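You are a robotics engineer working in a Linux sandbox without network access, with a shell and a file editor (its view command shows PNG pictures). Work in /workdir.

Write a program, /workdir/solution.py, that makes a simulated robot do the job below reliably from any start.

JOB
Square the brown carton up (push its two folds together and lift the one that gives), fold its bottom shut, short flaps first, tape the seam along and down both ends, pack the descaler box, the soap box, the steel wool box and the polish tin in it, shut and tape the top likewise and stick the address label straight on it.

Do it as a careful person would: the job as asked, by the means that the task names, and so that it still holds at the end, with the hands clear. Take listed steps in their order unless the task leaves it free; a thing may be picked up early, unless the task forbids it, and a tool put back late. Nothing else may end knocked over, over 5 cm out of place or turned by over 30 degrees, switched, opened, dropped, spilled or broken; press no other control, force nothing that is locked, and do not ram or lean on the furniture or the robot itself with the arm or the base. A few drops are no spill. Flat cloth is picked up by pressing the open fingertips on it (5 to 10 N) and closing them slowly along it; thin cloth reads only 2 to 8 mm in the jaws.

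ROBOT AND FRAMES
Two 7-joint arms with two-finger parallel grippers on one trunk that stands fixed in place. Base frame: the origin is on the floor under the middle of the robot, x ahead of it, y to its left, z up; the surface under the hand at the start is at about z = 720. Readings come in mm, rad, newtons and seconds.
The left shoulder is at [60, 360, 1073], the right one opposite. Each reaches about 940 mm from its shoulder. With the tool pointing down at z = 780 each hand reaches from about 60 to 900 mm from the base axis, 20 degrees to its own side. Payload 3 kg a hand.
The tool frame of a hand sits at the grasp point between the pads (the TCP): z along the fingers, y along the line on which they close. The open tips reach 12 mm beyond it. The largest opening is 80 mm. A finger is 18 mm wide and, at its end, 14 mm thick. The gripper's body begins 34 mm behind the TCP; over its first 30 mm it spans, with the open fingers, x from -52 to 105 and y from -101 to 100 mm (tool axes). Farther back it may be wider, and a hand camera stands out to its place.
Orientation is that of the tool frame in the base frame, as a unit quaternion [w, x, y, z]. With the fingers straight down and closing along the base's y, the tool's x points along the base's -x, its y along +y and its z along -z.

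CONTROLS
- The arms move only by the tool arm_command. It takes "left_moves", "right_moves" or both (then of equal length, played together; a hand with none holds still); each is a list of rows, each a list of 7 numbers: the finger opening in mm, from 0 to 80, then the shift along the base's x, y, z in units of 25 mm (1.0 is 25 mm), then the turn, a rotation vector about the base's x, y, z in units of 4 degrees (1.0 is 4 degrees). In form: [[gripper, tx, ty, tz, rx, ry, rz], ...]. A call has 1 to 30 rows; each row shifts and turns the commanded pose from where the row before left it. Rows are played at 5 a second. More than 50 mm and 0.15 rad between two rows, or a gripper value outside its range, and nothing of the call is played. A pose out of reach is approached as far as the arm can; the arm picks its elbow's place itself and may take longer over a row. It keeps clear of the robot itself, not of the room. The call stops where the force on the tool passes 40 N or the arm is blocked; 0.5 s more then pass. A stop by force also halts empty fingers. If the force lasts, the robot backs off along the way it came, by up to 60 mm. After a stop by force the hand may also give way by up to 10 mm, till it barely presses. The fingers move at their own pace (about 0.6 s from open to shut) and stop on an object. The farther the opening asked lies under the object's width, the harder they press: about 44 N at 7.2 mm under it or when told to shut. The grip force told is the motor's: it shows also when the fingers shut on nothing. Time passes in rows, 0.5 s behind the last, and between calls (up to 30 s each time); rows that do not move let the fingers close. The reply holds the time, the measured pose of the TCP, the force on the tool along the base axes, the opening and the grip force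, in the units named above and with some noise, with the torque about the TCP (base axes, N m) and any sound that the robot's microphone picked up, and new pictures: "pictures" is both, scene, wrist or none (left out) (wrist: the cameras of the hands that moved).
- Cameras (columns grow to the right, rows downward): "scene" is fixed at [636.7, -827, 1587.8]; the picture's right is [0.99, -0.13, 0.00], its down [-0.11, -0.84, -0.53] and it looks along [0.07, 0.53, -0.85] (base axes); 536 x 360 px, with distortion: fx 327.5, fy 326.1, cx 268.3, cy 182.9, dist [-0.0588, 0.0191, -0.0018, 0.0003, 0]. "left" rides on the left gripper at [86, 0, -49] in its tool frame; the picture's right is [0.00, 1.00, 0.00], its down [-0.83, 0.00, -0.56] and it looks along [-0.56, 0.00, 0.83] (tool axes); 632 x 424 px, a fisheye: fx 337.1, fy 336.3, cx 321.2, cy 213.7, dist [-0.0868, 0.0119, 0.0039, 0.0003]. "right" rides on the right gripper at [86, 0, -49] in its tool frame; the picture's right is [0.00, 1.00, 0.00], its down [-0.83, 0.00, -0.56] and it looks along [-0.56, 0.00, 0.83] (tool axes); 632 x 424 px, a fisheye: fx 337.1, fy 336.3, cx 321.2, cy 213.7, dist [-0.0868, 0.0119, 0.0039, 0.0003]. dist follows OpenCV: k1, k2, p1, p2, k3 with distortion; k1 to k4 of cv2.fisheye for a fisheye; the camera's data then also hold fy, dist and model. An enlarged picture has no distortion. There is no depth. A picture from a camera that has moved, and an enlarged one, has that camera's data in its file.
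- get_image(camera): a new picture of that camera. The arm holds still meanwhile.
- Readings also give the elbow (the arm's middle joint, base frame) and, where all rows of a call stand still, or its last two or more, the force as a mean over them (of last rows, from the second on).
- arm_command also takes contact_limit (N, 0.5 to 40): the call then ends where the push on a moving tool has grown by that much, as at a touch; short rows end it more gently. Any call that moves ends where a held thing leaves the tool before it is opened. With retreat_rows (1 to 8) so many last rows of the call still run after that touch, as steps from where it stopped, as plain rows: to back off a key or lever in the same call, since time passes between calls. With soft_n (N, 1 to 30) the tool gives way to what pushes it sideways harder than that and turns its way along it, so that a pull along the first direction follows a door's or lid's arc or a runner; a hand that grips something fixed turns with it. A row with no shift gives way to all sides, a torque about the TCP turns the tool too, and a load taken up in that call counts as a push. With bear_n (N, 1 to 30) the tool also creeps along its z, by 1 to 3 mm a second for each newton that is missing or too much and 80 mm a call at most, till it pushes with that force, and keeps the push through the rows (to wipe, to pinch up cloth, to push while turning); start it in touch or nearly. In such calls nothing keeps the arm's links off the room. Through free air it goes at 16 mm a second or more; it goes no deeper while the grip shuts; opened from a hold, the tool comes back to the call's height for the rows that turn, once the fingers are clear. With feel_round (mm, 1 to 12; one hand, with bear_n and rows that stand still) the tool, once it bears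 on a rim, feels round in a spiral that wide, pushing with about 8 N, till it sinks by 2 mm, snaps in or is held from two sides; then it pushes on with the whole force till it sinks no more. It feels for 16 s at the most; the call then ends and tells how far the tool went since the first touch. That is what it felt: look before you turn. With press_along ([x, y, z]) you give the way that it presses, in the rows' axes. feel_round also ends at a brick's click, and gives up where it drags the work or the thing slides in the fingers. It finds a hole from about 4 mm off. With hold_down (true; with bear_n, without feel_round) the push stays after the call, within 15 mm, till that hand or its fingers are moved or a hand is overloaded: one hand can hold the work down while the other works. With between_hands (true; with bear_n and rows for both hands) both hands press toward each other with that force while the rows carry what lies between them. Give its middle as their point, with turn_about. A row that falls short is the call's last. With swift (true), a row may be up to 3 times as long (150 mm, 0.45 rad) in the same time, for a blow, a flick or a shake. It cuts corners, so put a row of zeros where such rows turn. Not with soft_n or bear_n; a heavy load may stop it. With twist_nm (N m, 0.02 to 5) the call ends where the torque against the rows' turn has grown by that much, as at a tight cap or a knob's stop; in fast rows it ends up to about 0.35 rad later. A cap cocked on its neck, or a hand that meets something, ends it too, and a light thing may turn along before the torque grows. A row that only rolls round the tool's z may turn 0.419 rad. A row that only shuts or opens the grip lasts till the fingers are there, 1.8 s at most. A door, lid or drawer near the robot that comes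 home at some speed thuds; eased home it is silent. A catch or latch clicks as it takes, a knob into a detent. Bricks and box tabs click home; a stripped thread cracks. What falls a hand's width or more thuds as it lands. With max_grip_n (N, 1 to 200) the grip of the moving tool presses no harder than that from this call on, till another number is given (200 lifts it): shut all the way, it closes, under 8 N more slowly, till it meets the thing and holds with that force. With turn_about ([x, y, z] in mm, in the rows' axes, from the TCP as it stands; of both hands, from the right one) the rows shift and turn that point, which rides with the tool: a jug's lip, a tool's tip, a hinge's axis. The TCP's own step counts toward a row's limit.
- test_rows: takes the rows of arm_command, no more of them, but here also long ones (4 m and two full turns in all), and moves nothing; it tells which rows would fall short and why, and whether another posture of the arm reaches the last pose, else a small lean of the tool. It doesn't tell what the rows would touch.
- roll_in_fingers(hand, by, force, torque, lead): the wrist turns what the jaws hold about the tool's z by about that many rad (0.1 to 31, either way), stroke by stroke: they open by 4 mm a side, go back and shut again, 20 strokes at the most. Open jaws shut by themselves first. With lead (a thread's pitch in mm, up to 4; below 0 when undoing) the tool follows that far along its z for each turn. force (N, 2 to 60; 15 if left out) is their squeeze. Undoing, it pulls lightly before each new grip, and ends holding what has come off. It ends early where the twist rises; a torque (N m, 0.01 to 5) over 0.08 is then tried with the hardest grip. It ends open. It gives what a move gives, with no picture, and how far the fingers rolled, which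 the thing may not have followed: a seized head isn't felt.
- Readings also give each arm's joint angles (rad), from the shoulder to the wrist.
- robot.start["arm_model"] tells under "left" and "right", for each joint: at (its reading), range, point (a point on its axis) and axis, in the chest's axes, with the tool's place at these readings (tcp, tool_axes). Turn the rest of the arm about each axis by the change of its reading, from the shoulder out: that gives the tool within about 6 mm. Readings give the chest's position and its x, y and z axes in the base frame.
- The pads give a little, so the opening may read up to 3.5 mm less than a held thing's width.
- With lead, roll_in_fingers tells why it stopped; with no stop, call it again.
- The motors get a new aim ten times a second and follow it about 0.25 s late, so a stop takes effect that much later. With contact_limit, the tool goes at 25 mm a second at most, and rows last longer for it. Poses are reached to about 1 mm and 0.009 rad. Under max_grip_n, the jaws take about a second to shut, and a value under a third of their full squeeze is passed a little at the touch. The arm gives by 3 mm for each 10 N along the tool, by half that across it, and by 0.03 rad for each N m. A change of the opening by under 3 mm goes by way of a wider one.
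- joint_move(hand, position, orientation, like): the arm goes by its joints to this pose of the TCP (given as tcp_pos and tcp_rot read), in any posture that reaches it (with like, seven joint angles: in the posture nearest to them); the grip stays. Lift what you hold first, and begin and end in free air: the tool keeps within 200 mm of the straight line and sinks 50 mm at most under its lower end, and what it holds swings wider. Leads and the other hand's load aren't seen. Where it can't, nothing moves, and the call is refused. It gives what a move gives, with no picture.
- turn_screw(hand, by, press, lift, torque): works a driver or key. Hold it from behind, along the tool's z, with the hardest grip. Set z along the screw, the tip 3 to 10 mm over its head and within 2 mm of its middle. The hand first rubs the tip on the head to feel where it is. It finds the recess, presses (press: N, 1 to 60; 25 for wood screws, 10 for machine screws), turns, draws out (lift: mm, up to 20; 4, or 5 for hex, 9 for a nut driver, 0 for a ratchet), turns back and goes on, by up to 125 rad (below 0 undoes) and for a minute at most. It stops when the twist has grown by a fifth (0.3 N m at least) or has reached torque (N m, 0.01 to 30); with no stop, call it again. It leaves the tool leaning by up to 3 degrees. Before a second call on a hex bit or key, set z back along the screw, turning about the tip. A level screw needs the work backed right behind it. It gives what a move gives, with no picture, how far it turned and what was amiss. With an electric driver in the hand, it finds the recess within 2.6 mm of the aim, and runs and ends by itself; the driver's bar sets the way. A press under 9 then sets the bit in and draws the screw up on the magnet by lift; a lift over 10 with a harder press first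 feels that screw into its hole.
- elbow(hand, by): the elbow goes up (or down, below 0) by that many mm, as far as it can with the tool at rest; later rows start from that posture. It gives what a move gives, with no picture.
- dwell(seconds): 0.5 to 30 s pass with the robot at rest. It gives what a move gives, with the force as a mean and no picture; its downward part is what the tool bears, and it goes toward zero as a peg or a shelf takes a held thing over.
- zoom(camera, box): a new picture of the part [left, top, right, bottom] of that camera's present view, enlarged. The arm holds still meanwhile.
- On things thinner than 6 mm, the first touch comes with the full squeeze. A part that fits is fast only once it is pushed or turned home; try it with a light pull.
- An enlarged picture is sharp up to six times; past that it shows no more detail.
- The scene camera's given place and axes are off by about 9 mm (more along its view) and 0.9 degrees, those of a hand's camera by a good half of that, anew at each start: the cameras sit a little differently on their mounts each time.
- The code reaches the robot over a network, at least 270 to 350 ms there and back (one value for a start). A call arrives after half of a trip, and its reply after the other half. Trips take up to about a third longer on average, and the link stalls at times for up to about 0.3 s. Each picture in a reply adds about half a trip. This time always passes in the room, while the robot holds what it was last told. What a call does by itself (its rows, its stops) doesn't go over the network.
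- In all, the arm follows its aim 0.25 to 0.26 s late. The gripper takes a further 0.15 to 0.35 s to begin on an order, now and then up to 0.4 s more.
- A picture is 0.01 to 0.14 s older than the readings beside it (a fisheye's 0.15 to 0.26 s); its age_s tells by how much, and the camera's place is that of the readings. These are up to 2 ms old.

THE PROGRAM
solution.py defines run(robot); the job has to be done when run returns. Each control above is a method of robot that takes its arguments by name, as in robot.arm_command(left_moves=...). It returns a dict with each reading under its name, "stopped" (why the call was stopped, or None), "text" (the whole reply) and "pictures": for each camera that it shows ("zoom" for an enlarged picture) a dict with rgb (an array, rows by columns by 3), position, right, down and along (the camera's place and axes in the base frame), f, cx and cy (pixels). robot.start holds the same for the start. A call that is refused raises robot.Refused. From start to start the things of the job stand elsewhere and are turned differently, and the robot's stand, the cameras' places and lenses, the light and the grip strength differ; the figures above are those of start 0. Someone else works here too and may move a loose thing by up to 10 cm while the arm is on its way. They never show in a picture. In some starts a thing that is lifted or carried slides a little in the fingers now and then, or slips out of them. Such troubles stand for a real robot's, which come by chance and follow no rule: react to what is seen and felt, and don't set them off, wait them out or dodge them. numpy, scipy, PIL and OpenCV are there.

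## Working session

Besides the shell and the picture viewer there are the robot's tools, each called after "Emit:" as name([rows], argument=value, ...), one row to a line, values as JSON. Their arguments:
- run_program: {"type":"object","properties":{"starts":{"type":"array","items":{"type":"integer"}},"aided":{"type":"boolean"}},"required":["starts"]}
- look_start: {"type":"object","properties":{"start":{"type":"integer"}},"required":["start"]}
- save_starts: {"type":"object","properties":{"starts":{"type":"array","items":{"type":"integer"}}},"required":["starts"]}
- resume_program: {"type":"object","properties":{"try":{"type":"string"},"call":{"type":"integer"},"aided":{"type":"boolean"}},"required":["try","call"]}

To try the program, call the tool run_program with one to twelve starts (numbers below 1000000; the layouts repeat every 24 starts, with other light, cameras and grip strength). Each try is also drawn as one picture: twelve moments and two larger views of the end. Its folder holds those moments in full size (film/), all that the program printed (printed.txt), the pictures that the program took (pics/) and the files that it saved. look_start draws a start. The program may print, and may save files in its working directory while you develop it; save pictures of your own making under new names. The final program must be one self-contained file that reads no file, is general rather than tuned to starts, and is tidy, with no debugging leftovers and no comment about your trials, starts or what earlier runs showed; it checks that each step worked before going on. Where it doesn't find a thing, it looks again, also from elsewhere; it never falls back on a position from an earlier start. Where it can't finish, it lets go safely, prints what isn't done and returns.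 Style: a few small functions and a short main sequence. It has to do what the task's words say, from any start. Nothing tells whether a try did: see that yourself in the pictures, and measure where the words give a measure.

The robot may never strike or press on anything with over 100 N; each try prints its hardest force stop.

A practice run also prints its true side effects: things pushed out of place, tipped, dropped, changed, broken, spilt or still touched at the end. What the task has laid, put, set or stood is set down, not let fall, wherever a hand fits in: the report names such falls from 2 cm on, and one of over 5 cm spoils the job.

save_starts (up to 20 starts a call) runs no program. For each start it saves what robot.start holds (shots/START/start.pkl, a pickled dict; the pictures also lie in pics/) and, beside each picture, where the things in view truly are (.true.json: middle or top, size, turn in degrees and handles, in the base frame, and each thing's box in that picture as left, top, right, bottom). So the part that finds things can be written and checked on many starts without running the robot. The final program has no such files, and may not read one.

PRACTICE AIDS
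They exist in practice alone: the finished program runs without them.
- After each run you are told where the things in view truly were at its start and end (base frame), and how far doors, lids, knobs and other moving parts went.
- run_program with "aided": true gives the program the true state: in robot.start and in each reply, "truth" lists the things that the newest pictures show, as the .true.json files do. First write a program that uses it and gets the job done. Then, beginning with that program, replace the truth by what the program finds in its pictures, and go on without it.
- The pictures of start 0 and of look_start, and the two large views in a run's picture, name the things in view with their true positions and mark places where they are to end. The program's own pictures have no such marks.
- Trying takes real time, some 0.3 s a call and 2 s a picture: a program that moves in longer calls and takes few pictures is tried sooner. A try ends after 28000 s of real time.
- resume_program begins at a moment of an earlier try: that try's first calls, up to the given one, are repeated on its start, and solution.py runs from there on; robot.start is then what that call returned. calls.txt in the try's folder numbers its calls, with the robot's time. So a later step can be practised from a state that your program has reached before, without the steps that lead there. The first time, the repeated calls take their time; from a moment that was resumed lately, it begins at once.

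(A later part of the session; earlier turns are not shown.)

```bash
cd /workdir && for r in 022 023 024 031; do echo "### $r"; cut -c1-200 runs/${r}_start21/printed.txt | head -48; done
```

```text
### 022
[ 710. -250.  722.] -90.0
[ 618. -251.  722.] -90.0
[ 612. -251.  722.] -90.0
  STOP 16 touch
[16] table l [ 609.8 -115.5  732.3] F [-0.8  0.   0.9] M [0.03, -0.01, 0.0] g 0.0
  STOP 18 touch
[18] table r [ 611.4 -566.1  732.2] F [0.1 0.  1.2] M [-0.01, 0.02, -0.03] g 0.0
  STOP 21 touch
[21] push l [ 609.9 -131.7  733.4] F [ 0.2  0.3 -0.6] M [0.0, 0.03, 0.02] g 0.0
[21] push r [ 611.6 -559.2  737.2] F [ 0.1  0.7 -0.1] M [0.0, 0.0, 0.01] g 0.0
[22] push l [ 612.6 -132.6  733.3] F [-0.1 13.5  0.8] M [0.11, 0.0, -0.01] g 0.0
[22] push r [ 611.6 -559.4  737.4] F [  0.3 -13.7   0.5] M [-0.12, 0.0, 0.07] g 0.0
[23] push l [ 614.3 -133.5  733.2] F [-3.3 30.9  8.2] M [0.25, 0.03, -0.1] g 0.0
[23] push r [ 610.5 -560.   739.8] F [ -0.8 -31.9   0.5] M [-0.28, 0.03, 0.06] g 0.0
[24] push l [ 615.1 -133.7  733.2] F [-2.  34.3  9.4] M [0.28, 0.07, -0.07] g 0.0
[24] push r [ 611.  -560.3  739.7] F [ -0.3 -33.6   0.2] M [-0.29, 0.04, 0.05] g 0.0
[25] 8 l [ 615.4 -133.9  733.2] F [-2.  33.1  8.6] M [0.27, 0.06, -0.08] g 0.0
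[25] 8 r [ 611.  -559.1  757. ] F [ -0.9 -30.7   1.4] M [-0.29, 0.02, 0.07] g 0.0
   T ([616.0, -262.0, 722.0], -90.0, 0) {'leftwall': 9, 'backwall': 172}
[27] 48 l [ 612.  -145.   734.8] F [-0.9 10.3  3.6] M [-0.63, -0.05, -0.02] g 0.0
[27] 48 r [ 611.4 -511.   859.5] F [  0.2 -10.6   2.5] M [-0.02, 0.0, 0.04] g 0.0
   T ([613.0, -276.0, 722.0], -90.0, 0) {'leftwall': 52, 'backwall': 128}
[30] back l [ 609.6 -148.1  733.3] F [-0.2  0.4  0.5] M [0.0, -0.02, -0.04] g 0.0
[30] back r [ 611.1 -573.7  777.8] F [ 1.1 -0.5  0.1] M [0.0, 0.0, -0.03] g 0.0
   T ([612.0, -278.0, 722.0], -90.0, 0) {'leftwall': 17, 'backwall': 163}
None None
### 023
[2] j r [ 457.1 -446.1  886.5] F [0.8 0.6 0.5] M [-0.02, -0.02, -0.01] g 0.2 q [-1.85, 0.7, 1.05, 2.91, 2.36, 1.22, 0.77]
[3] pre r [ 456.7 -445.1  738.5] F [-0.3 -0.1  0.4] M [0.0, -0.02, 0.01] g 15.9 q [-1.52, 1.17, 0.54, 2.59, 2.08, 1.33, 0.6]
{'name': 'brown carton right wall', 'centre': [612.0, -480.0, 743.0], 'moves': 'turns', 'axis': [-1.0, 0.01, 0.0], 'pivot': [613.0, -397.0, 723.0], 'now': 14.3, 'shut_open': [90.0, 0.0]}
{'name': 'brown carton right bottom flap', 'centre': [522.0, -479.0, 743.0], 'handles': [[488.0, -452.0, 736.0]], 'moves': 'turns', 'axis': [0.01, 0.97, -0.25], 'pivot': [565.0, -479.0, 743.0], 'now':
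{'name': 'brown carton back wall', 'centre': [613.0, -442.0, 768.0], 'moves': 'turns', 'axis': [-1.0, 0.01, 0.0], 'pivot': [611.0, -562.0, 766.0], 'now': 165.7, 'shut_open': [90.0, 0.0]}
{'name': 'brown carton front bottom flap', 'centre': [521.0, -276.0, 722.0], 'handles': [[487.0, -236.0, 722.0]], 'moves': 'turns', 'axis': [0.01, 1.0, 0.0], 'pivot': [564.0, -276.0, 722.0], 'now': 0.
[6] pinch r [ 492.2 -446.6  736.4] F [-0.6  0.5  0.6] M [0.03, 0.0, -0.03] g 3.1
   T ([616.0, -277.0, 722.0], -90.0, 0) {'rightwall': 17, 'backwall': 163, 'leftwall': 17}
[8] 50 r [ 491.4 -452.4  759.7] F [-0.6  0.1  2.9] M [0.34, -0.15, 0.11] g 3.1 q [-1.4, 1.05, 0.58, 2.58, 2.22, 1.37, 0.11]
   T ([617.0, -297.0, 722.0], -91.0, 0) {'rightB': -1, 'rightwall': 49, 'backwall': 131, 'leftwall': 49}
[10] 90 r [ 492.8 -446.9  773.4] F [-1.2  1.8  6.5] M [0.36, -0.31, 0.16] g 3.2 q [-1.28, 0.95, 0.54, 2.62, 2.3, 1.47, -0.52]
   T ([619.0, -323.0, 723.0], -91.0, 1) {'rightB': -2, 'rightwall': 88, 'frontB': 1, 'backwall': 92}
[12] 120 r [ 492.  -422.5  767.4] F [0.7 1.2 5. ] M [0.12, -0.21, 0.07] g 3.0 q [-1.14, 0.95, 0.48, 2.64, 2.37, 1.57, -1.06]
   T ([618.0, -327.0, 723.0], -91.0, 2) {'rightB': -1, 'frontB': 2, 'rightwall': 120, 'backwall': 60, 'leftwall': 120}
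[14] 130 r [ 491.9 -415.4  761.9] F [0.4 1.4 5.2] M [-0.01, -0.28, -0.12] g 3.0 q [-1.09, 0.96, 0.46, 2.63, 2.4, 1.61, -1.23]
   T ([618.0, -328.0, 724.0], -91.0, 2) {'frontB': 2, 'rightwall': 130, 'backwall': 50, 'leftwall': 130}
### 024
[1] 133 r [ 492. -414.  760.] F [-0.5  2.5  5. ] M [0.03, -0.29, 0.06] g 3.3
   T ([615.0, -328.0, 724.0], -91.0, 2) {'frontB': 2, 'rightwall': 133, 'backwall': 47, 'leftwall': 133}
[3] held r [ 492.2 -414.4  759.8] F [-0.8  0.4  4.5] M [-0.05, -0.24, -0.03] g 3.3
[4] 89 r [ 492.4 -448.6  773.5] F [-0.6 -0.9  0.8] M [-0.06, -0.02, -0.1] g 3.3
   T ([614.0, -327.0, 723.0], -90.0, 1) {'frontB': 1, 'backwall': 91, 'leftwall': 89}
   T ([657.0, -355.0, 722.0], -89.0, 0) {'frontB': 1, 'backwall': 91, 'leftwall': 89}
{'name': 'brown carton back bottom flap', 'centre': [563.0, -361.0, 895.0], 'handles': [[529.0, -400.0, 895.0]], 'moves': 'turns', 'axis': [0.02, -1.0, 0.0], 'pivot': [607.0, -360.0, 895.0], 'now': 0.
[12] j r [ 482.4 -391.   895.2] F [-0.1  0.6  0.4] M [-0.01, -0.01, 0.0] g 40.0 q [-0.59, 0.25, 0.09, 2.8, 2.11, 1.51, -1.51]
[14] pinch r [ 534.9 -361.5  894.9] F [ 0.  -0.5 -0.5] M [-0.02, -0.09, 0.03] g 3.2
   T ([657.0, -355.0, 722.0], -89.0, 0) {'backwall': 91, 'frontB': 1, 'leftwall': 89}
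[16] up r [ 545.3 -360.4  944.3] F [-0.5 -0.1 -1.4] M [-0.01, 0.12, 0.02] g 3.2
   T ([662.0, -355.0, 769.0], -89.0, 2) {'backB': 2, 'backwall': 92, 'frontB': 1, 'leftwall': 88}
[18] over r [ 640.  -235.3 1003.4] F [ 0.3  0.  -1. ] M [0.07, -0.03, 0.0] g 3.3 q [-0.05, 0.55, 0.29, 1.44, -0.03, 1.67, 0.25]
   T ([625.0, -405.0, 871.0], -1.0, 87) {'backB': -3, 'backwall': 93, 'frontB': 1, 'leftwall': 87}
  STOP 20 touch
[20] down r [ 639.5 -234.7  981.3] F [ 0.7  0.3 -1.5] M [0.01, -0.14, 0.03] g 2.9 q [-0.04, 0.57, 0.29, 1.47, -0.04, 1.63, 0.26]
   T ([623.0, -408.0, 859.0], 0.0, 90) {'backwall': 94, 'frontB': 1, 'leftwall': 86}
### 031
   T ([623.0, -408.0, 856.0], 0.0, 90) {'frontB': 1, 'backwall': 94, 'rightwall': 86, 'leftwall': 86}
  STOP 6 touch
dz 1.2000000000000455
[7] p1 r [ 666.5 -294.5  887.5] F [ 0.1 -0.4  2.2] M [-0.04, -0.03, 0.0] g 0.0
   T ([627.0, -409.0, 856.0], -1.0, 90) {'rightB': 111, 'backwall': 92, 'backB': -1, 'rightwall': 88, 'frontB': 1, 'leftwall': 88}
   T ([627.0, -409.0, 856.0], -1.0, 90) {'rightB': 60, 'backB': -1, 'frontB': 1, 'backwall': 92, 'rightwall': 88, 'leftwall': 88}
[12] p2 r [ 746.5 -295.3  877.9] F [-0.1 -0.4  2.8] M [-0.02, 0.11, -0.02] g 79.7
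   T ([630.0, -407.0, 856.0], -1.0, 90) {'rightB': 127, 'rightwall': 87, 'backwall': 93, 'backB': -1, 'frontB': 1, 'leftwall': 87}
  STOP 15 stopped in row 6 (right hand): the held thing left the tool; the commanded pose is now the measured one
[17] sq r [ 742.  -296.6  874.8] F [ 0.4 -0.9  1.8] M [0.0, 0.02, -0.02] g 20.0
   T ([627.0, -415.0, 856.0], 1.0, 90) {'rightB': 158, 'rightwall': 88, 'backwall': 92, 'backB': -1, 'frontB': 1, 'leftwall': 88}
   T ([635.0, -417.0, 856.0], -1.0, 90) {'backB': -1, 'rightB': 104, 'frontB': 1, 'rightwall': 88, 'backwall': 92, 'leftwall': 88}
  STOP 23 touch
dz 1.3999999999999773
[24] p1 r [ 595.9 -300.5  891.5] F [1.2 1.  2. ] M [-0.02, -0.01, -0.02] g 0.0
   T ([635.0, -412.0, 856.0], 0.0, 90) {'leftB': 111, 'backwall': 91, 'leftwall': 89, 'backB': -1, 'rightB': 94, 'backT': 2, 'rightwall': 89}
   T ([635.0, -412.0, 856.0], 0.0, 90) {'leftB': 59, 'backB': -1, 'leftwall': 89, 'backwall': 91, 'rightB': 94, 'rightwall': 89, 'backT': 2}
[29] p2 r [ 519.2 -300.6  877.1] F [0.1 0.2 3.9] M [0.02, -0.14, 0.02] g 80.2
   T ([632.0, -413.0, 856.0], 0.0, 90) {'leftwall': 88, 'leftB': 131, 'backwall': 92, 'backB': -1, 'frontT': 1, 'rightB': 94}
[33] sq r [ 522.9 -298.8  875.5] F [0.6 0.  0.5] M [-0.05, -0.06, 0.05] g 24.8
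   T ([637.0, -409.0, 856.0], 2.0, 90) {'leftB': 157, 'leftwall': 88, 'backwall': 92, 'backB': -1, 'frontT': 1, 'rightB': 94}
   T ([623.0, -408.0, 856.0], 3.0, 90) {'leftB': 94, 'backB': -1, 'leftwall': 88, 'backwall': 92, 'rightB': 94, 'rightwall': 88}
[40] j l [ 594.6 -159.7 1014.8] F [ 0.1  0.3 -0.6] M [0.0, 0.03, -0.01] g 0.1 q [0.59, 0.48, 0.14, 1.73, 1.14, 0.59, 1.44]
[40] j r [ 642.  -473.9  981.2] F [0.2 1.6 0.2] M [0.03, 0.0, 0.0] g 0.2 q [-0.53, 0.44, 0.15, 1.76, 0.65, 1.39, -2.28]
[42] 45 l [ 600.  -270.7  967.2] F [-2.8  4.8  4. ] M [0.1, 0.05, -0.01] g 0.1
[42] 45 r [ 633.2 -376.6  962.9] F [ 1.5 -5.5  1. ] M [-0.03, 0.01, 0.0] g 0.2
   T ([622.0, -410.0, 856.0], 3.0, 90) {'frontB': 43, 'backB': 41, 'leftB': 94, 'rightB': 94, 'backwall': 92, 'leftwall': 88, 'rightwall': 88, 'frontT': 2}
[44] 90 l [ 602.1 -293.1  926.9] F [-0.1  1.1  5.1] M [0.0, 0.01, 0.03] g 0.1 q [0.74, 0.92, 0.15, 1.23, 1.02, 0.5, 1.61]
[44] 90 r [ 632.9 -358.5  927.5] F [ 3.6 -0.4  5.3] M [0.01, -0.01, 0.02] g 0.2 q [-0.42, 0.4, 0.23, 1.99, 0.76, 1.12, -2.29]
   T ([623.0, -410.0, 856.0], 3.0, 90) {'frontB': 86, 'backB': 87, 'leftB': 94, 'rightB': 94, 'backwall': 92, 'leftwall': 88, 'rightwall': 88, 'frontT': 2}
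```

View /workdir/runs/024_start21/film.png

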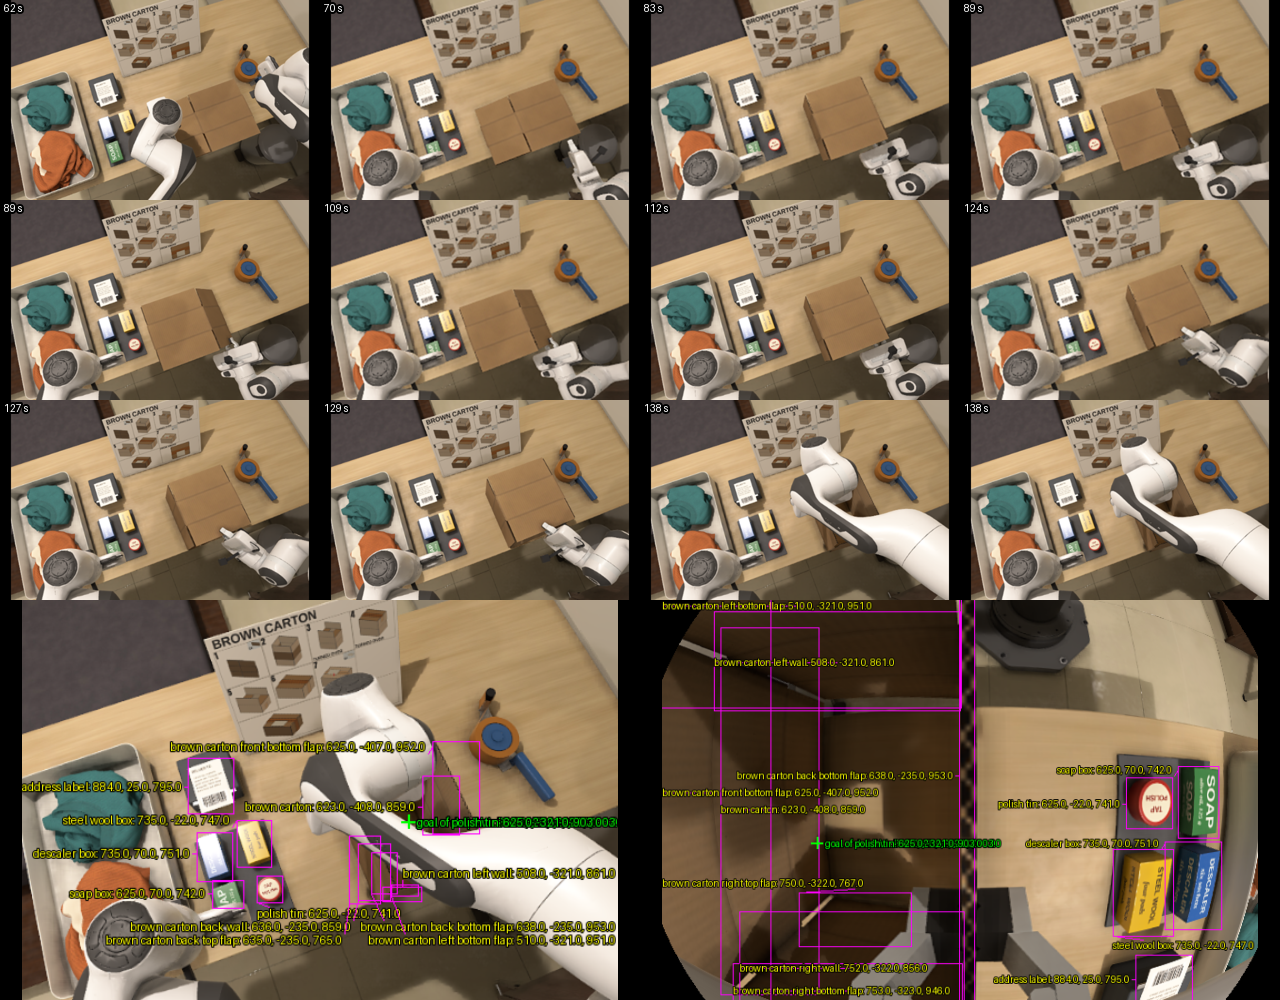

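```bash
cd /workdir && for r in 041 043 044 046 047; do echo "### $r"; cut -c1-170 runs/${r}_start21/printed.txt | sed "s/ q \[.*//" | head -70; done
```

```text
### 041
start 0 roller [100.7  -1.8  18.8] F [1.3 0.7 3.6] M -0.14 FL [-0.1  1.2 17.1]
  TXT 1 ['heard: rip, rip, rip, rip, rip']
top 1 roller [-109.    -1.4   18.7] F [0.3 0.6 3.6] M -0.23 FL [-1.   1.  17.6]
turned 4 roller [-110.9   -0.3   18.4] F [-0.6 -0.6 -2.2] M 0.02 FL [-1.2  0.4 15.5]
bear 5 roller [-109.8   -0.1   18. ] F [-0.6  0.  -0.6] M -0.17 FL [ 0.2 -0.5 17. ]
  TXT 6 ['heard: rip']
corner 6 roller [-138.     0.1  -11.7] F [-2.  -0.4 -5. ] M 0.65 FL [-0.9 -0.1 15.9]
bear 7 roller [-137.9   -0.1  -12. ] F [-3.  -0.6 -3.8] M 0.71 FL [-0.7  0.3 16.2]
  TXT 8 ['heard: rip']
down 8 roller [-137.7   -0.4  -59.7] F [-3.9 -0.2 -4.4] M 0.8 FL [-0.9  0.6 16.2]
  TXT 9 ['heard: snap']
cut 9 roller [-137.3    0.3  -55.5] F [-5.3 -0.9 -2.4] M 0.61 FL [ 1.2 -0.4 15.3]
  STOP 15 touch
[15] down r [ 687.2 -688.6  752.5] F [-0.1  0.  -2.2] M [-0.16, 0.26, -0.02] g 21.9
   T ([625.0, -409.0, 856.0], 3.0, 90) {'backB': 90, 'backwall': 92, 'leftB': 93, 'frontB': 90, 'rightB': 93, 'leftwall': 88, 'rightwall': 88}
   T ([625.0, -408.0, 856.0], 3.0, 90) {'backB': 90, 'backwall': 92, 'leftB': 93, 'rightB': 93, 'frontB': 90, 'leftwall': 88, 'rightwall': 88}
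  TXT 25 ["right hand out of reach, approached as far as the arm can: row 17 (row 17: the arm would meet the robot's body; short by 7.0 mm and 0.087 rad)"]
  SHORT 25 right 57 44 [-0.68, -1.23, 1.61, 3.03, 2.11, 0.18, -3.29]
[29] look r [ 775.8 -316.1 1054.1] F [-0.1  1.4  0.9] M [0.0, 0.01, 0.02] g 49.7
### 043
[0] 0 l [ 602.2 -253.6  923.1] F [ 1.1  0.6 16.8] M [-0.04, 0.01, 0.02] g 0.1
[0] 0 r [ 691.1 -688.1  902.4] F [ 0.4  0.6 -1. ] M [0.04, 0.02, 0.01] g 50.1
   T ([625.0, -408.0, 856.0], 3.0, 90) {'backB': 90, 'backwall': 92, 'leftB': 93, 'frontB': 90, 'rightB': 93, 'leftwall': 88, 'rightwall': 88}
[3] j r [ 560.3 -680.3  949.7] F [0.  0.7 0.9] M [0.02, 0.02, -0.02] g 15.8
   T ([625.0, -408.0, 856.0], 3.0, 90) {'backB': 90, 'backwall': 92, 'leftB': 93, 'frontB': 90, 'rightB': 93, 'leftwall': 88, 'rightwall': 88}
[5] pre r [ 481.1 -415.6  744.1] F [ 0.3 -0.7 -0.3] M [0.0, -0.01, 0.0] g 15.8
[7] in r [ 491.8 -415.6  743.9] F [-0.8 -0.7  0.1] M [0.01, -0.02, 0.0] g 15.8
[8] in r [ 500.8 -414.6  743.6] F [-3.3 -1.2  1.7] M [0.02, -0.05, 0.02] g 15.7
[9] in r [ 511.3 -414.4  744.8] F [-5.1 -1.2  0.6] M [0.02, -0.07, 0.01] g 15.8
[10] in r [ 518.7 -413.9  743.8] F [-5.1 -1.1 -0.4] M [0.01, -0.07, 0.05] g 15.7
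   T ([630.0, -407.0, 856.0], 4.0, 90) {'backB': 90, 'backwall': 92, 'leftT': 23, 'leftB': 93, 'frontB': 90, 'rightB': 93, 'leftwall': 88, 'rightwall': 88}
[13] pinch l [ 604.  -252.4  923.2] F [ 2.9  2.1 15.9] M [-0.03, -0.05, 0.02] g 0.1
[13] pinch r [ 519.6 -414.6  743.9] F [-2.9 -2.8 -0.3] M [0.21, 0.2, 0.33] g 3.1
   T ([635.0, -408.0, 857.0], 3.0, 90) {'leftT': 20, 'leftwall': 88, 'leftB': 93, 'frontB': 90, 'backwall': 92, 'backB': 90, 'rightB': 93, 'rightwall': 88}
[17] up r [ 521.1 -413.6  776.1] F [-0.1 -0.2 -2.2] M [-0.1, 0.14, 0.03] g 3.0
   T ([636.0, -407.0, 889.0], 3.0, 91) {'leftT': 20, 'leftwall': 88, 'leftB': 93, 'frontB': 90, 'backwall': 92, 'backB': 90, 'rightB': 93, 'rightwall': 88}
[19] half r [ 517.8 -323.4  878.2] F [-0.1 -0.6 -0.8] M [0.11, 0.15, 0.02] g 3.0
   T ([635.0, -434.0, 883.0], 1.0, 2) {'leftT': 20, 'leftwall': 88, 'leftB': 92, 'frontB': 90, 'backwall': 92, 'backB': 90, 'rightB': 91, 'rightwall': 88}
[21] over r [ 514.6 -235.5  907.8] F [ 0.  -0.7 -1.9] M [0.12, 0.11, 0.0] g 3.0
   T ([630.0, -233.0, 795.0], 0.0, 91) {'leftT': 20, 'leftwall': 88, 'leftB': 90, 'frontB': 90, 'backwall': 92, 'backB': 90, 'rightB': 90, 'rightwall': 88}
  STOP 23 touch
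[23] down r [ 513.5 -235.6  885.7] F [0.6 0.8 0.8] M [-0.06, 0.11, 0.04] g 3.0
   T ([629.0, -235.0, 773.0], 0.0, 90) {'leftT': 20, 'leftwall': 88, 'leftB': 90, 'frontB': 90, 'backwall': 92, 'backB': 90, 'rightB': 90, 'rightwall': 88}
[26] out r [ 470.3 -235.4  885. ] F [ 0.2  0.8 -0.2] M [-0.02, 0.01, 0.0] g 16.6
   T ([642.0, -242.0, 772.0], -1.0, 90) {'leftT': 9, 'leftwall': 88, 'leftB': 90, 'frontB': 90, 'backwall': 92, 'backB': 90, 'rightB': 90, 'rightwall': 88}
  STOP 28 stopped in row 10 (right hand): the arm was blocked (forearm on something outside); the commanded pose is now 
[28] away r [ 473.5 -544.5  965.4] F [ 0.1  1.  -0.4] M [-0.01, -0.01, 0.02] g 16.6
  TXT 30 ['right hand out of reach, approached as far as the arm can: row 4 (row 4: joint 5, 7 at its end (1 is at the shoulder); short by 31.0 mm and 0.0 rad)', 'the rig
  SHORT 30 right 167 1 [-2.05, 1.25, 1.54, 2.7, 2.86, 0.68, 2.07]
[30] j r [ 547.3 -429.6 1025.2] F [-0.4  0.4  0.1] M [0.01, -0.04, -0.04] g 16.6
   T ([642.0, -242.0, 772.0], -1.0, 90) {'leftT': 9, 'backwall': 92, 'leftwall': 88, 'leftB': 90, 'backB': 90, 'rightwall': 88, 'frontB': 90, 'rightB': 90}
{'name': 'brown carton inside', 'top': [641.0, -329.0, 728.0], 'size': [228.0, 158.0], 'yaw': -1.0}
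### 044
[2] away r [ 559.7 -680.1  952.4] F [0.  0.  0.7] M [0.04, 0.02, 0.01] g 16.9
[4] j r [ 629.1 -298.  1087.7] F [-0.4 -0.8 -0.1] M [0.04, -0.01, -0.01] g 16.9
   T ([648.0, -243.0, 772.0], -1.0, 90) {'leftT': 8, 'leftwall': 88, 'backwall': 92, 'rightwall': 88, 'frontB': 90}
  STOP 8 stopped in row 7 (left hand): the force on the tool passed its limit at 40 N (the readings are from after the 
  STOP 13 touch
[20] grip D r [ 642.5 -136.4  756. ] F [0.4 0.1 0.4] M [0.01, -0.01, -0.01] g 45.1
[21] lift r [ 642.9 -136.3 1017.5] F [-0.5 -0.2 -1.8] M [0.03, 0.0, 0.01] g 45.1
  TXT 23 ['the right wrist leant on something, up to 13 N']
[23] low r [ 690.3 -303.4  769.6] F [0.3 1.  0.5] M [0.12, 0.0, -0.02] g 45.1
  STOP 25 touch
[25] touch r [ 690.1 -303.3  769.6] F [-0.4  0.3  0.5] M [0.05, 0.05, 0.02] g 45.1
tips [ 48.7  27.5 -59.3]
  TXT 26 ['the right wrist leant on something, up to 6 N']
  TXT 27 ['the right wrist leant on something, up to 6 N']
      descaler box [ 58.6  25.  -66. ] 90.0 0
      soap box [-28.  399.6 -76. ] 0.0 0
      steel wool box [ 83.6 309.5 -71. ] 0.0 0
      polish tin [-26.4 307.6 -77. ] -90.0 0
   T ([644.0, -243.0, 772.0], -1.0, 90) {'leftT': 12, 'backwall': 92, 'rightwall': 88, 'leftwall': 88, 'frontB': 90}
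  SHORT 33 right 17 4 [0.39, 0.93, 0.31, 1.54, -0.31, 0.66, 0.8]
[34] grip S r [616.9  76.  763.7] F [-4.7 -2.5 26.2] M [2.22, 0.06, 0.38] g 54.0
[35] lift r [ 612.9   71.7 1007.7] F [ 0.5 -0.3 -1.6] M [0.02, 0.01, 0.0] g 54.0
  SHORT 37 right 17 3 [-0.21, 0.63, 0.27, 2.1, -0.41, 0.41, -1.17]
[37] low r [ 635.  -302.9  768.5] F [-9.2 -2.1 29.1] M [0.02, -1.33, -0.12] g 53.9
  STOP 39 touch
[39] touch r [ 636.9 -303.5  768.5] F [-2.2  0.2  3.8] M [-0.05, -0.19, -0.04] g 53.9
tips [ -5.6  26.4 -61.5]
      descaler box [ 67.6  25.2 -66. ] 90.0 0
      soap box [ -7.6  33.9 -78. ] 89.0 0
      steel wool box [ 87.6 309.6 -71. ] 0.0 0
      polish tin [-22.4 307.7 -77. ] -90.0 0
   T ([635.0, -243.0, 772.0], 0.0, 90) {'leftT': 12, 'backwall': 92, 'rightwall': 88, 'leftwall': 88, 'frontB': 90}
[48] grip W r [724.5 -21.6 755. ] F [ 0.5 -0.1  0. ] M [0.0, -0.02, 0.01] g 49.9
[49] lift r [ 723.5  -18.3 1012.9] F [ 0.3  0.6 -0.6] M [0.02, -0.02, 0.03] g 49.9
[51] low r [ 629.  -304.2  791. ] F [ 1.   1.4 -1.6] M [-0.04, 0.14, -0.01] g 49.9
  STOP 53 touch
[53] touch r [ 629.3 -304.5  784.7] F [ 0.8 -0.4  1. ] M [0.06, 0.04, 0.01] g 49.9
tips [ -5.7  25.5 -45.3]
      descaler box [ 74.  24. -66.] 90.0 0
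      soap box [ -1.  34. -78.] 89.0 0
      steel wool box [ -6.  36. -41.] 90.0 0
      polish tin [-10. 308. -77.] -90.0 0
   T ([634.0, -243.0, 772.0], 0.0, 90) {'leftT': 12, 'backwall': 92, 'leftwall': 88, 'rightwall': 88, 'frontB': 90, 'leftB': 90}
Traceback (most recent call last):
  File "solution.py", line 193, in run
    B=box(); RB=rot(X,-10)@frame(-Z,x=Y); pick('T',rot(Z,45)@RB,0,9); put(B,'T',B.R@RB,[(6,-40,120),(6,-40,0),(-10,-40,-45),(-10,-40,-94.5+9+6)],9)
  File "solution.py", line 176, in box
    T=ang(b,h); t=T['brown carton inside']; b.B=Box(t['top'],t['yaw'],818); return b.B
                  ~^^^^^^^^^^^^^^^^^^^^^^^
KeyError: 'brown carton inside'
### 046
box [ 649.8 -329.5  818. ] -1.0
  SHORT 4 right 7 0 [0.32, 0.74, 0.22, 1.16, -0.16, 1.26, 0.54]
[6] at W r [729.6 -21.2 758.9] F [-0.3 -0.6  0.2] M [0.04, 0.01, 0.01] g 68.1
[7] grip r [729.7 -21.5 758.7] F [ 0.4 -0.2  2.1] M [-0.06, -0.01, 0.04] g 49.6
  inhand [-5.  -0.2 11.6] 0 want (-7, 0, 15.0)
[10] lift r [ 728.   -21.8 1027.1] F [-0.1  0.3  0. ] M [-0.02, 0.0, 0.02] g 49.6
  TXT 12 ['the right forearm leant on something, up to 10 N']
[12] low r [ 667.3 -304.1  766.9] F [0.7 0.2 0.5] M [0.04, 0.03, 0.02] g 49.5
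  STOP 13 stopped in row 1 (right hand): the arm was blocked (forearm on something outside); the commanded pose is now t
[13] touch r [ 671.4 -301.8  768.6] F [-0.4 -0.9 -0.1] M [0.0, -0.01, 0.02] g 49.5
tips [ 22.4  28.1 -61.3]
  TXT 14 ['the right forearm leant on something, up to 12 N']
  TXT 15 ['the right forearm leant on something, up to 9 N']
[16] beside r [ 630.6 -303.5  765.8] F [-1.  -0.3 -0.3] M [0.0, -0.02, -0.02] g 0.1
[17] pushed r [ 662.2 -302.7  765.3] F [-0.5 -0.9 -0.1] M [-0.01, 0.01, 0.01] g 0.1
[18] opened r [ 663.  -304.5  765.8] F [-0.5  0.1 -0.1] M [0.02, 0.04, 0.0] g 69.9
box [ 654.8 -329.5  818. ] -1.0
      steel wool box [ 82.6  35.  -70. ] 90.0 0
[25] at T r [625.7 -19.6 751.8] F [-0.3  1.3  0.4] M [-0.04, -0.01, 0.0] g 71.9
[26] grip r [626.  -20.  751.8] F [-0.6 -0.1 -0.4] M [-0.06, 0.01, -0.04] g 52.7
  inhand [ 1.5 -0.3 10.4] 0 want (0, 0, 11.5)
[29] lift r [ 626.6  -20.4 1023.7] F [-0.3 -0.3 -1.9] M [0.0, 0.0, 0.02] g 52.7
[31] low r [ 657.8 -369.2  762.5] F [-0.7  0.1 -1.6] M [-0.01, -0.02, -0.02] g 52.7
  STOP 32 stopped in row 1 (right hand): the arm was blocked (forearm on something outside); the commanded pose is now t
[32] touch r [ 664.1 -370.9  762.2] F [ 0.   0.3 -0.5] M [0.03, 0.01, 0.03] g 52.7
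tips [ 10.  -43.3 -67.6]
  TXT 33 ['the right forearm leant on something, up to 15 N']
  TXT 34 ['the right forearm leant on something, up to 18 N']
box [ 652.3 -328.6  818. ] -2.0
      steel wool box [ 83.6  34.5 -70. ] 90.0 0
      polish tin [ 10.1 -40.1 -79. ] -151.0 0
[40] at S r [614.8  68.2 754.3] F [ 0.6  0.5 -0.7] M [0.0, 0.03, 0.01] g 72.0
[41] grip r [614.7  68.1 754. ] F [-0.5 -1.1 -0.3] M [0.03, 0.0, -0.03] g 57.9
  inhand [-10.5  -1.1  12.7] 0 want (-11, 0, 12.0)
[44] lift r [ 613.6   58.4 1023.7] F [ 0.   0.2 -1.8] M [-0.02, -0.01, 0.02] g 57.9
[46] low r [ 653.8 -301.9  760.5] F [ 0.   0.2 -1.3] M [-0.03, 0.03, 0.01] g 57.9
  STOP 47 touch
[47] touch r [ 653.6 -301.9  758.2] F [-0.4  0.  -0.4] M [0.03, 0.02, 0.02] g 57.8
tips [  0.4  26.7 -71.8]
box [ 652.3 -328.6  818. ] -2.0
      soap box [  4.4  36.7 -78. ] 87.0 0
      steel wool box [ 83.6  34.5 -70. ] 90.0 0
      polish tin [ 10.1 -40.1 -79. ] -151.0 0
[55] at D r [729.9  67.3 763.9] F [ 0.9  0.5 -0.7] M [-0.03, 0.0, -0.02] g 62.0
[56] grip r [730.2  67.3 765.4] F [-1.1  0.   3.1] M [-0.15, 0.06, 0.0] g 50.4
  inhand [ 0.5 -2.1 35.7] 18 want (-6, 0, 17.0)
[59] lift r [ 728.9   61.4 1035.3] F [-0.2  0.1 -1.4] M [-0.02, 0.02, 0.0] g 44.6
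  SHORT 61 right 9 1 [-0.16, 0.56, 0.25, 2.03, -0.25, 0.56, -1.28]
[61] low r [ 655.5 -305.3  813.6] F [-0.6 -1.5 17.3] M [-0.01, 0.04, 0.0] g 44.3
  STOP 62 touch
[62] touch r [ 654.5 -305.4  812.7] F [ 0.5  0.5 -1.1] M [0.0, -0.04, 0.01] g 44.5
tips [  1.4  23.2 -17.3]
box [ 652.3 -328.6  818. ] -2.0
      descaler box [  0.7  28.6 -37. ] 88.0 0
      soap box [  4.4  36.7 -78. ] 87.0 0
      steel wool box [ 83.6  34.5 -70. ] 90.0 0
      polish tin [ 10.1 -40.1 -79. ] -151.0 0
   T ([652.0, -242.0, 772.0], -2.0, 90) {'leftT': 9, 'rightT': -1, 'backwall': 92, 'leftwall': 88, 'rightwall': 88, 'frontB': 90, 'backB': 90, 'leftB': 90}
### 047
   T ([651.0, -241.0, 772.0], -1.0, 90) {'backT': -1, 'leftT': 9, 'rightT': -1, 'backwall': 92, 'leftwall': 88, 'rightwall': 88, 'frontB': 90, 'backB': 90, 'leftB': 90}
[3] j l [ 609.   -63.3 1050.3] F [-0.9  0.3  0.1] M [-0.03, 0.0, -0.04] g 0.1
  STOP 7 touch
dz 2.4464910494132255
[8] p1 r [ 608.7 -355.4  812.2] F [1.2 2.6 3. ] M [0.0, 0.04, -0.02] g 0.1
   T ([649.0, -242.0, 772.0], -1.0, 90) {'leftT': 107, 'backwall': 92, 'backT': -1, 'leftwall': 88, 'leftB': 90, 'backB': 90, 'rightB': 90, 'rightwall': 88, 'rightT': -1}
   T ([649.0, -242.0, 772.0], -1.0, 90) {'leftT': 57, 'backT': -1, 'leftwall': 88, 'backwall': 92, 'leftB': 90, 'rightT': -1, 'backB': 90, 'frontB': 90, 'rightwall': 88}
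[13] p2 r [ 532.1 -352.9  793.1] F [2.9 0.  2.6] M [-0.01, -0.13, -0.07] g 79.5
   T ([647.0, -242.0, 772.0], -1.0, 90) {'leftwall': 88, 'leftT': 132, 'leftB': 90, 'backwall': 92, 'backB': 90, 'frontB': 90, 'backT': -1, 'rightB': 90, 'rightwall': 88}
[17] sq r [ 535.4 -353.2  792.9] F [1.6 0.2 1.8] M [0.03, -0.06, -0.03] g 21.8
   T ([652.0, -243.0, 772.0], -3.0, 90) {'leftT': 158, 'leftwall': 88, 'leftB': 90, 'backwall': 92, 'backB': 90, 'backT': -1, 'frontB': 90, 'rightB': 90, 'rightwall': 88}
   T ([651.0, -243.0, 772.0], -3.0, 90) {'leftT': 93, 'backT': -1, 'leftwall': 88, 'backwall': 92, 'leftB': 90, 'backB': 90, 'rightT': -1, 'rightB': 90, 'rightwall': 88}
  STOP 23 touch
dz -7.7000000000000455
  STOP 24 stopped in row 19 (right hand): the held thing left the tool; the commanded pose is now the measured one
[24] p1 r [ 679.6 -356.8  837.9] F [-1.   0.   1.8] M [0.0, 0.0, -0.02] g 0.0
   T ([643.0, -242.0, 772.0], -4.0, 90) {'rightT': 87, 'backT': -1, 'backwall': 92, 'rightwall': 88, 'rightB': 90, 'backB': 90, 'leftT': 92, 'leftB': 90, 'leftwall': 88}
   T ([643.0, -242.0, 772.0], -4.0, 90) {'rightT': 47, 'backT': -1, 'rightwall': 88, 'backwall': 92, 'leftT': 92, 'rightB': 90, 'backB': 90, 'leftwall': 88, 'leftB': 90}
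[29] hold r [ 713.8 -351.   832.8] F [-1.4 -0.1  5.5] M [-0.24, 0.06, 0.03] g 0.0
   T ([643.0, -243.0, 772.0], -4.0, 90) {'rightT': 93, 'rightwall': 88, 'rightB': 90, 'backT': -6, 'backwall': 92, 'backB': 90, 'leftT': 92, 'leftB': 90, 'leftwall': 88}
[33] 45 l [ 597.7 -276.3  882.5] F [-1.4  4.1  3.8] M [-0.01, -0.02, 0.03] g 0.1
[33] 45 r [ 714.2 -352.1  832.3] F [-0.6 -2.   4.8] M [-0.21, -0.03, 0.0] g 0.0
   T ([641.0, -246.0, 772.0], -2.0, 90) {'rightT': 94, 'frontT': 40, 'rightwall': 88, 'leftT': 92, 'rightB': 90, 'backT': -6, 'backwall': 92, 'backB': 90, 'leftwall': 88,
[35] 90 l [ 596.3 -296.9  840.3] F [ 0.8 -1.   3.7] M [-0.01, -0.02, 0.01] g 0.1
[35] 90 r [ 714.2 -352.   832.3] F [ 1.2 -1.5  4.6] M [-0.21, -0.03, -0.02] g 0.0
   T ([641.0, -246.0, 772.0], -2.0, 90) {'rightT': 94, 'frontT': 89, 'leftT': 92, 'rightwall': 88, 'leftwall': 88, 'rightB': 90, 'backT': -6, 'backwall': 92, 'leftB': 90,
   T ([641.0, -246.0, 772.0], -2.0, 90) {'rightT': 94, 'frontT': 90, 'leftT': 92, 'rightwall': 88, 'leftwall': 88, 'rightB': 90, 'backT': -6, 'backwall': 92, 'leftB': 90,
   T ([641.0, -246.0, 772.0], -2.0, 90) {'frontT': 90, 'leftT': 92, 'leftwall': 88, 'leftB': 90, 'rightT': 90, 'backwall': 92, 'backB': 90, 'rightB': 90, 'rightwall': 88}
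[44] r r [ 673.9 -495.3  896.6] F [ 1.3 -0.7  0.4] M [-0.05, 0.04, -0.01] g 0.0
[45] 90 l [ 596.5 -297.6  838.9] F [-1.3  1.3 11.4] M [-0.01, 0.04, 0.01] g 0.1
[45] 90 r [ 678.6 -370.5  839.8] F [ 1.4 -3.8  5.7] M [-0.03, -0.02, 0.0] g 0.0
   T ([641.0, -246.0, 772.0], -2.0, 90) {'backT': 90, 'frontT': 90, 'leftT': 92, 'rightT': 90, 'backwall': 92, 'leftwall': 88, 'rightwall': 88, 'leftB': 90, 'backB': 90, 
```

```bash
cd /workdir && for r in 048 050 053; do echo "### $r"; cut -c1-200 runs/${r}_start21/printed.txt | sed "s/ q \[.*//" | head -60; done; sed -n '/^def run/,$p' runs/044_start21/solution.py | head -20
```

```text
### 048
  STOP 4 touch
[5] held l [ 593.6 -329.8  838.8] F [-4.5 -2.3 15.1] M [-0.07, 0.06, 0.0] g 0.1
[5] held r [ 678.8 -370.4  839. ] F [-1.6 -1.7 14.4] M [-0.03, 0.04, -0.03] g 0.2
   T ([641.0, -246.0, 772.0], -3.0, 90) {'leftT': 92, 'backT': 90, 'rightT': 90, 'frontT': 88, 'backwall': 92, 'leftwall': 88, 'rightwall': 88, 'leftB': 90, 'backB': 90, 'rightB': 90}
   T ([641.0, -246.0, 772.0], -3.0, 90) {'leftT': 92, 'frontT': 88, 'backT': 90, 'leftwall': 88, 'leftB': 90, 'backwall': 92, 'rightT': 90, 'frontB': 90, 'backB': 90, 'rightB': 90}
[12] grip r [ 689.9 -688.4  751.4] F [-0.8 -1.   0.3] M [-0.11, 0.31, 0.01] g 22.1
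far 15 roller [151.1   2.9 -57. ] F [-0.4 -0.1 -3.7] M 0.12 FL [-5.5  1.1 17.3]
  STOP 16 touch
touch 16 roller [134.2   0.7 -56.1] F [ 0.9  0.6 -5.6] M -0.2 FL [-6.   1.8 16.8]
bear 17 roller [134.3   1.  -56.1] F [ 3.8 -0.1 -3. ] M -0.7 FL [-6.6  1.5 16.7]
up 18 roller [133.9  -1.9  -2.2] F [ 4.8  0.8 -4.6] M -0.82 FL [-5.3  1.  16.2]
corner 19 roller [108.4   0.5  18.3] F [ 7.7 -0.2 -4. ] M -1.23 FL [-4.7  0.5 16.9]
bear 20 roller [108.5   0.8   7.3] F [ 7.1  0.5 -3.1] M -1.23 FL [-5.6  1.4 16.5]
  STOP 23 touch
left 24 roller [101.6  -0.4 -10.1] F [ 1.9 -0.4 -3.9] M -0.35 FL [-6.7 -2.2 12.7]
top 25 roller [-121.4    0.3  -20.3] F [ 1.3 -0.7 -2. ] M 0.06 FL [-4.2 -2.9 15.5]
turned 26 roller [-122.7    1.7  -21.9] F [ 0.3  0.  -3.4] M 0.46 FL [-4.7 -1.  14.6]
bear 27 roller [-122.     0.9  -30.9] F [-0.2  0.2 -3.6] M 0.44 FL [-4.1 -0.7 16.4]
corner 28 roller [-133.5    0.4  -54.9] F [ 0.2 -0.5 -3.8] M 0.48 FL [-4.2 -1.  15.9]
bear 29 roller [-124.4    1.2  -54.9] F [ 0.1 -0.8 -4. ] M 0.49 FL [-2.2 -1.4 15.9]
down 30 roller [-121.7    1.4  -58.3] F [ 0.7  0.1 -3.2] M 0.5 FL [-4.3 -2.4 15.7]
[30] q r [ 356.4 -324.1  871.4] F [ 0.7  0.1 -3.2] M [0.1, 0.5, -0.02] g 22.0
cut 31 roller [-113.9   -1.1  -53.3] F [-0.6 -0.7  3.6] M -0.47 FL [-3.5 -1.5 14. ]
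[37] down r [ 688.  -687.1  741. ] F [-0.7 -0.2  0.2] M [-0.1, -0.47, -0.02] g 22.0
   T ([669.0, -193.0, 772.0], -30.0, 90) {'leftT': 92, 'backT': 90, 'frontT': 86, 'backwall': 92, 'leftwall': 88, 'rightT': 90, 'leftB': 90, 'backB': 90, 'frontB': 90}
   T ([670.0, -189.0, 772.0], -32.0, 90) {'frontT': 53, 'leftT': 92, 'backT': 53, 'leftwall': 88, 'rightT': 89, 'leftB': 90, 'frontB': 90, 'backwall': 92}
[{'name': 'address label', 'centre': [884.0, 25.0, 795.0], 'size': [76.0, 114.0, 0.0], 'yaw': -90.0, 'tilt': 0, 'foot_top_z': [794.0, 796.0]}, {'name': 'label feeder', 'centre': [910.0, 25.0, 757.0], 
[50] l l [717.   27.2 828.5] F [-0.8 -0.2  0.2] M [0.01, -0.01, 0.0] g 0.1
### 050
  STOP 1 touch
touch 1 roller [136.   -0.9 -53.6] F [ 1.8 -0.6 -4.5] M -0.08 FL [-4.8 -0.5 16.6]
      inhand [-1.7 -0.1 -2.5]
bear 3 roller [136.2  -0.3 -53.8] F [ 4.1 -0.8 -4.8] M -0.53 FL [-5.6 -0.7 15.8]
      inhand [-1.8  0.2 -3.1]
  TXT 5 ['heard: snap, rip, rip']
up 5 roller [135.6   0.   -2.9] F [ 4.8 -0.2 -5. ] M -0.87 FL [-4.6 -1.1 17.1]
      inhand [-1.   0.8 -2.7]
  TXT 7 ['heard: rip']
corner 7 roller [100.9  -1.4  19.3] F [0.1 0.3 0.4] M -0.03 FL [-5.6 -0.6 16.4]
      inhand [-1.2  1.2 -2.5]
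bear 9 roller [101.2  -1.7  17. ] F [-0.4  1.1  1.8] M 0.05 FL [-4.3 -0.4 15.6]
      inhand [-1.6  0.7 -3. ]
  STOP 13 touch
left 14 roller [101.7  -1.4  16.8] F [-0.2 -0.9  2.6] M -0.12 FL [-2.5  2.  15.9]
      inhand [-0.8  0.7 -2.6]
  TXT 16 ['heard: rip, rip, rip, rip, rip, rip']
top 16 roller [-107.4   -3.    16.6] F [0.5 1.  4.5] M -0.31 FL [-2.   2.7 15.4]
      inhand [-1.3 -0.1 -2.8]
turned 18 roller [-105.5    0.5   16.8] F [0.8 0.8 1.6] M -0.54 FL [-2.5  0.7 15.7]
      inhand [-1.1  0.3 -3.3]
bear 20 roller [-105.6    0.8   16.9] F [ 0.1 -0.1  0.5] M -0.33 FL [-2.   2.3 15.7]
      inhand [-1.8  0.7 -3.3]
corner 22 roller [-136.5    2.    -9.5] F [-0.5 -0.2 -3.1] M 0.32 FL [-3.3  1.9 15.8]
      inhand [-0.9  0.4 -2.8]
  TXT 24 ['heard: rip']
bear 24 roller [-133.8    2.3  -10.7] F [-4.1 -0.6 -3.3] M 0.81 FL [-1.8  1.  16.7]
      inhand [-1.1 -0.2 -2.4]
  TXT 26 ['heard: rip, snap, rip']
down 26 roller [-134.     2.7  -58.7] F [-5.7 -0.1 -3.3] M 0.86 FL [-3.1  2.  15.3]
      inhand [-0.6  0.7 -2.4]
[27] q r [ 348.1 -319.9  876.3] F [-5.7 -0.1 -3.3] M [0.02, 0.86, 0.07] g 22.1
  TXT 28 ['heard: rip, snap']
cut 28 roller [-135.2   -0.2  -57.7] F [-11.2  -0.8   1.1] M 1.03 FL [ 0.1 -0.5 16.3]
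      inhand [-1.3 -0.3 -3.5]
  TXT 34 ['heard: thud']
  STOP 35 stopped in row 1 (right hand): the force on the tool passed its limit at 44 N (the readings are from after the
[35] down r [ 697.  -690.2  784.8] F [-1.   0.7  4.4] M [0.02, -0.04, 0.01] g 4.0
   T ([643.0, -246.0, 772.0], -2.0, 90) {'frontT': 90, 'leftT': 92, 'leftwall': 88, 'backT': 90, 'rightT': 90, 'backwall': 92, 'rightwall': 88}
   T ([643.0, -246.0, 772.0], -2.0, 90) {'frontT': 90, 'leftT': 92, 'backwall': 92, 'backT': 90, 'rightT': 90, 'leftwall': 88, 'rightwall': 88}
  SHORT 45 right 6 0 [-0.14, 0.0, 0.17, 2.11, -0.0, 1.03, 0.03]
### 053
  STOP 2 touch
  SHORT 13 right 6 1 [0.3, 1.24, 0.3, 0.98, -1.56, 0.48, 0.01]
[14] pinch r [836.3  25.3 817.4] F [3.7 0.3 7.9] M [0.05, -0.28, 0.01] g 0.4
      (array([224.4, 365.6,  -6. ]), -90.0, 40, [795.0, 842.0])
[18] up r [765.   26.  937.8] F [ 1.  -0.3 -0.4] M [0.02, 0.01, 0.0] g 0.4
      (array([146.4, 363.8,  72. ]), -90.0, 51, [854.0, 939.0])
  SHORT 19 right 8 0 [-0.18, 0.14, 0.17, 2.3, -1.49, 0.03, -0.08]
[24] over r [ 629.3 -294.9  944.2] F [0.5 0.1 0.1] M [-0.01, 0.04, -0.01] g 0.4
      (array([15.7, 37.1, 73. ]), -92.0, 59, [850.0, 946.0])
[26] z85 r [ 630.2 -290.3  922.7] F [-0.2 -0.4 -0.1] M [-0.01, 0.01, -0.05] g 0.4
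      (array([16.6, 41.1, 52. ]), -92.0, 59, [829.0, 925.0])
[28] z65 r [ 615.  -290.2  900. ] F [-0.3 -0.3 -0.6] M [-0.01, -0.03, 0.01] g 0.4
      (array([11.6, 39.9, 38. ]), -92.0, 43, [824.0, 902.0])
[30] z45 r [ 604.8 -289.1  879.4] F [ 0.1 -0.2 -0.4] M [0.0, -0.02, -0.01] g 0.4
      (array([ 6.5, 41.8, 28. ]), -92.0, 29, [824.0, 881.0])
[32] z25 r [ 596.1 -287.4  860.6] F [ 2.  -1.6 -0.7] M [0.18, -0.08, -0.03] g 0.4
      (array([ 0.5, 42.5, 18. ]), -92.0, 6, [824.0, 862.0])
  SHORT 33 right 9 1 [-0.27, 0.37, 0.3, 2.25, -2.27, 0.15, 0.68]
[34] z10 r [ 594.4 -287.5  853.6] F [-0.5  1.6 21.2] M [0.12, -0.4, 0.0] g 0.4
      (array([-0.5, 42.5, 15. ]), -92.0, 2, [824.0, 855.0])
[36] open r [ 594.3 -289.9  844.6] F [ 2.6  3.  11.9] M [0.06, 0.07, -0.03] g 11.1
      (array([-0.4, 40.5,  9. ]), -92.0, 0, [824.0, 844.0])
[38] x-53 r [ 584.2 -289.8  845.2] F [ 3.7 -1.1  7.9] M [0.01, 0.0, -0.02] g 11.2
      (array([-9.4, 40.2,  9. ]), -92.0, 0, [824.0, 844.0])
[40] x-63 r [ 573.4 -289.7  846. ] F [ 1.6 -0.5  2.9] M [-0.03, -0.01, 0.03] g 11.5
      (array([-18.4,  40.9,   8. ]), -91.0, 0, [824.0, 842.0])
[42] x-80 r [ 555.  -285.7  847.7] F [-0.1 -0.1 -0.2] M [-0.05, 0.0, -0.03] g 11.8
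      (array([-24.5,  41.7,   0. ]), -91.0, 0, [824.0, 826.0])
def run(robot):
    b=Bot(robot); h=Rr; b.grip[L]=0; b.grip[h]=16
    R=frame(X,x=Z)
    b.follow({h:[(A(465,-235-175*t,885+15*t),rot(X,180*(1-t))@R,16) for t in np.linspace(0,1,7)[1:]]+[(A(465,-600,900),R,16),(A(560,-680,950),R,16)]}); b.show('away',[h],1)
    RA=frame(-Z,x=-Y)
    b.jmove(h,(600,-680,1050),RA,like=[-0.6,0.2,0,1.7,0,1.1,-2.0]); b.move(h,(630,-300,1090)); b.show('j',[h],1)
    b.move(L,(500,250,1050),DOWN)
    def box():
        T=ang(b,h); t=T['brown carton inside']; b.B=Box(t['top'],t['yaw'],818); return b.B
    G={'D':(735,70,50,45,0),'S':(625,70,32,54,0),'W':(735,-22,42,50,0),'T':(625,-22,31,54,0)}
    def pick(k,R,off,tip):
        x,y,hh,w,yaw=G[k]; p=A(x,y,726+tip)+R[:,0]*A(1,1,0)*off-12*R[:,2]
        b.move(h,A(p[0],p[1],1000),R,w+16); b.move(h,p+Z*60); b.move(h,p,step=20); b.move(h,g=0,tail=5,max_grip_n=25); b.show('grip '+k,[h],1); b.by(h,(0,0,260),tail=2); b.show('lift',[h])
    def put(B,k,R,way,tip):
        w=G[k][3]; P=[B(*p)-12*R[:,2] for p in way]
        b.move(h,A(*P[0][:2],max(P[0][2],1000)),R); b.follow({h:[(p,R,0) for p in P]},step=15); b.show('low',[h],1); b.img(h)
        b.by(h,(0,0,-16),contact_limit=3); b.show('touch',[h]); print('tips',B.R.T@(b.pos(h)+12*R[:,2]-B.c))
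        b.move(h,g=w+10,tail=3); b.follow({h:[(p,R,None) for p in P[::-1]]},step=15); b.move(h,B(0,26,270),B.R@RA); gd(b,h)
    B=box()
    # D is out of reach of the right hand here: the left brings it nearer
```

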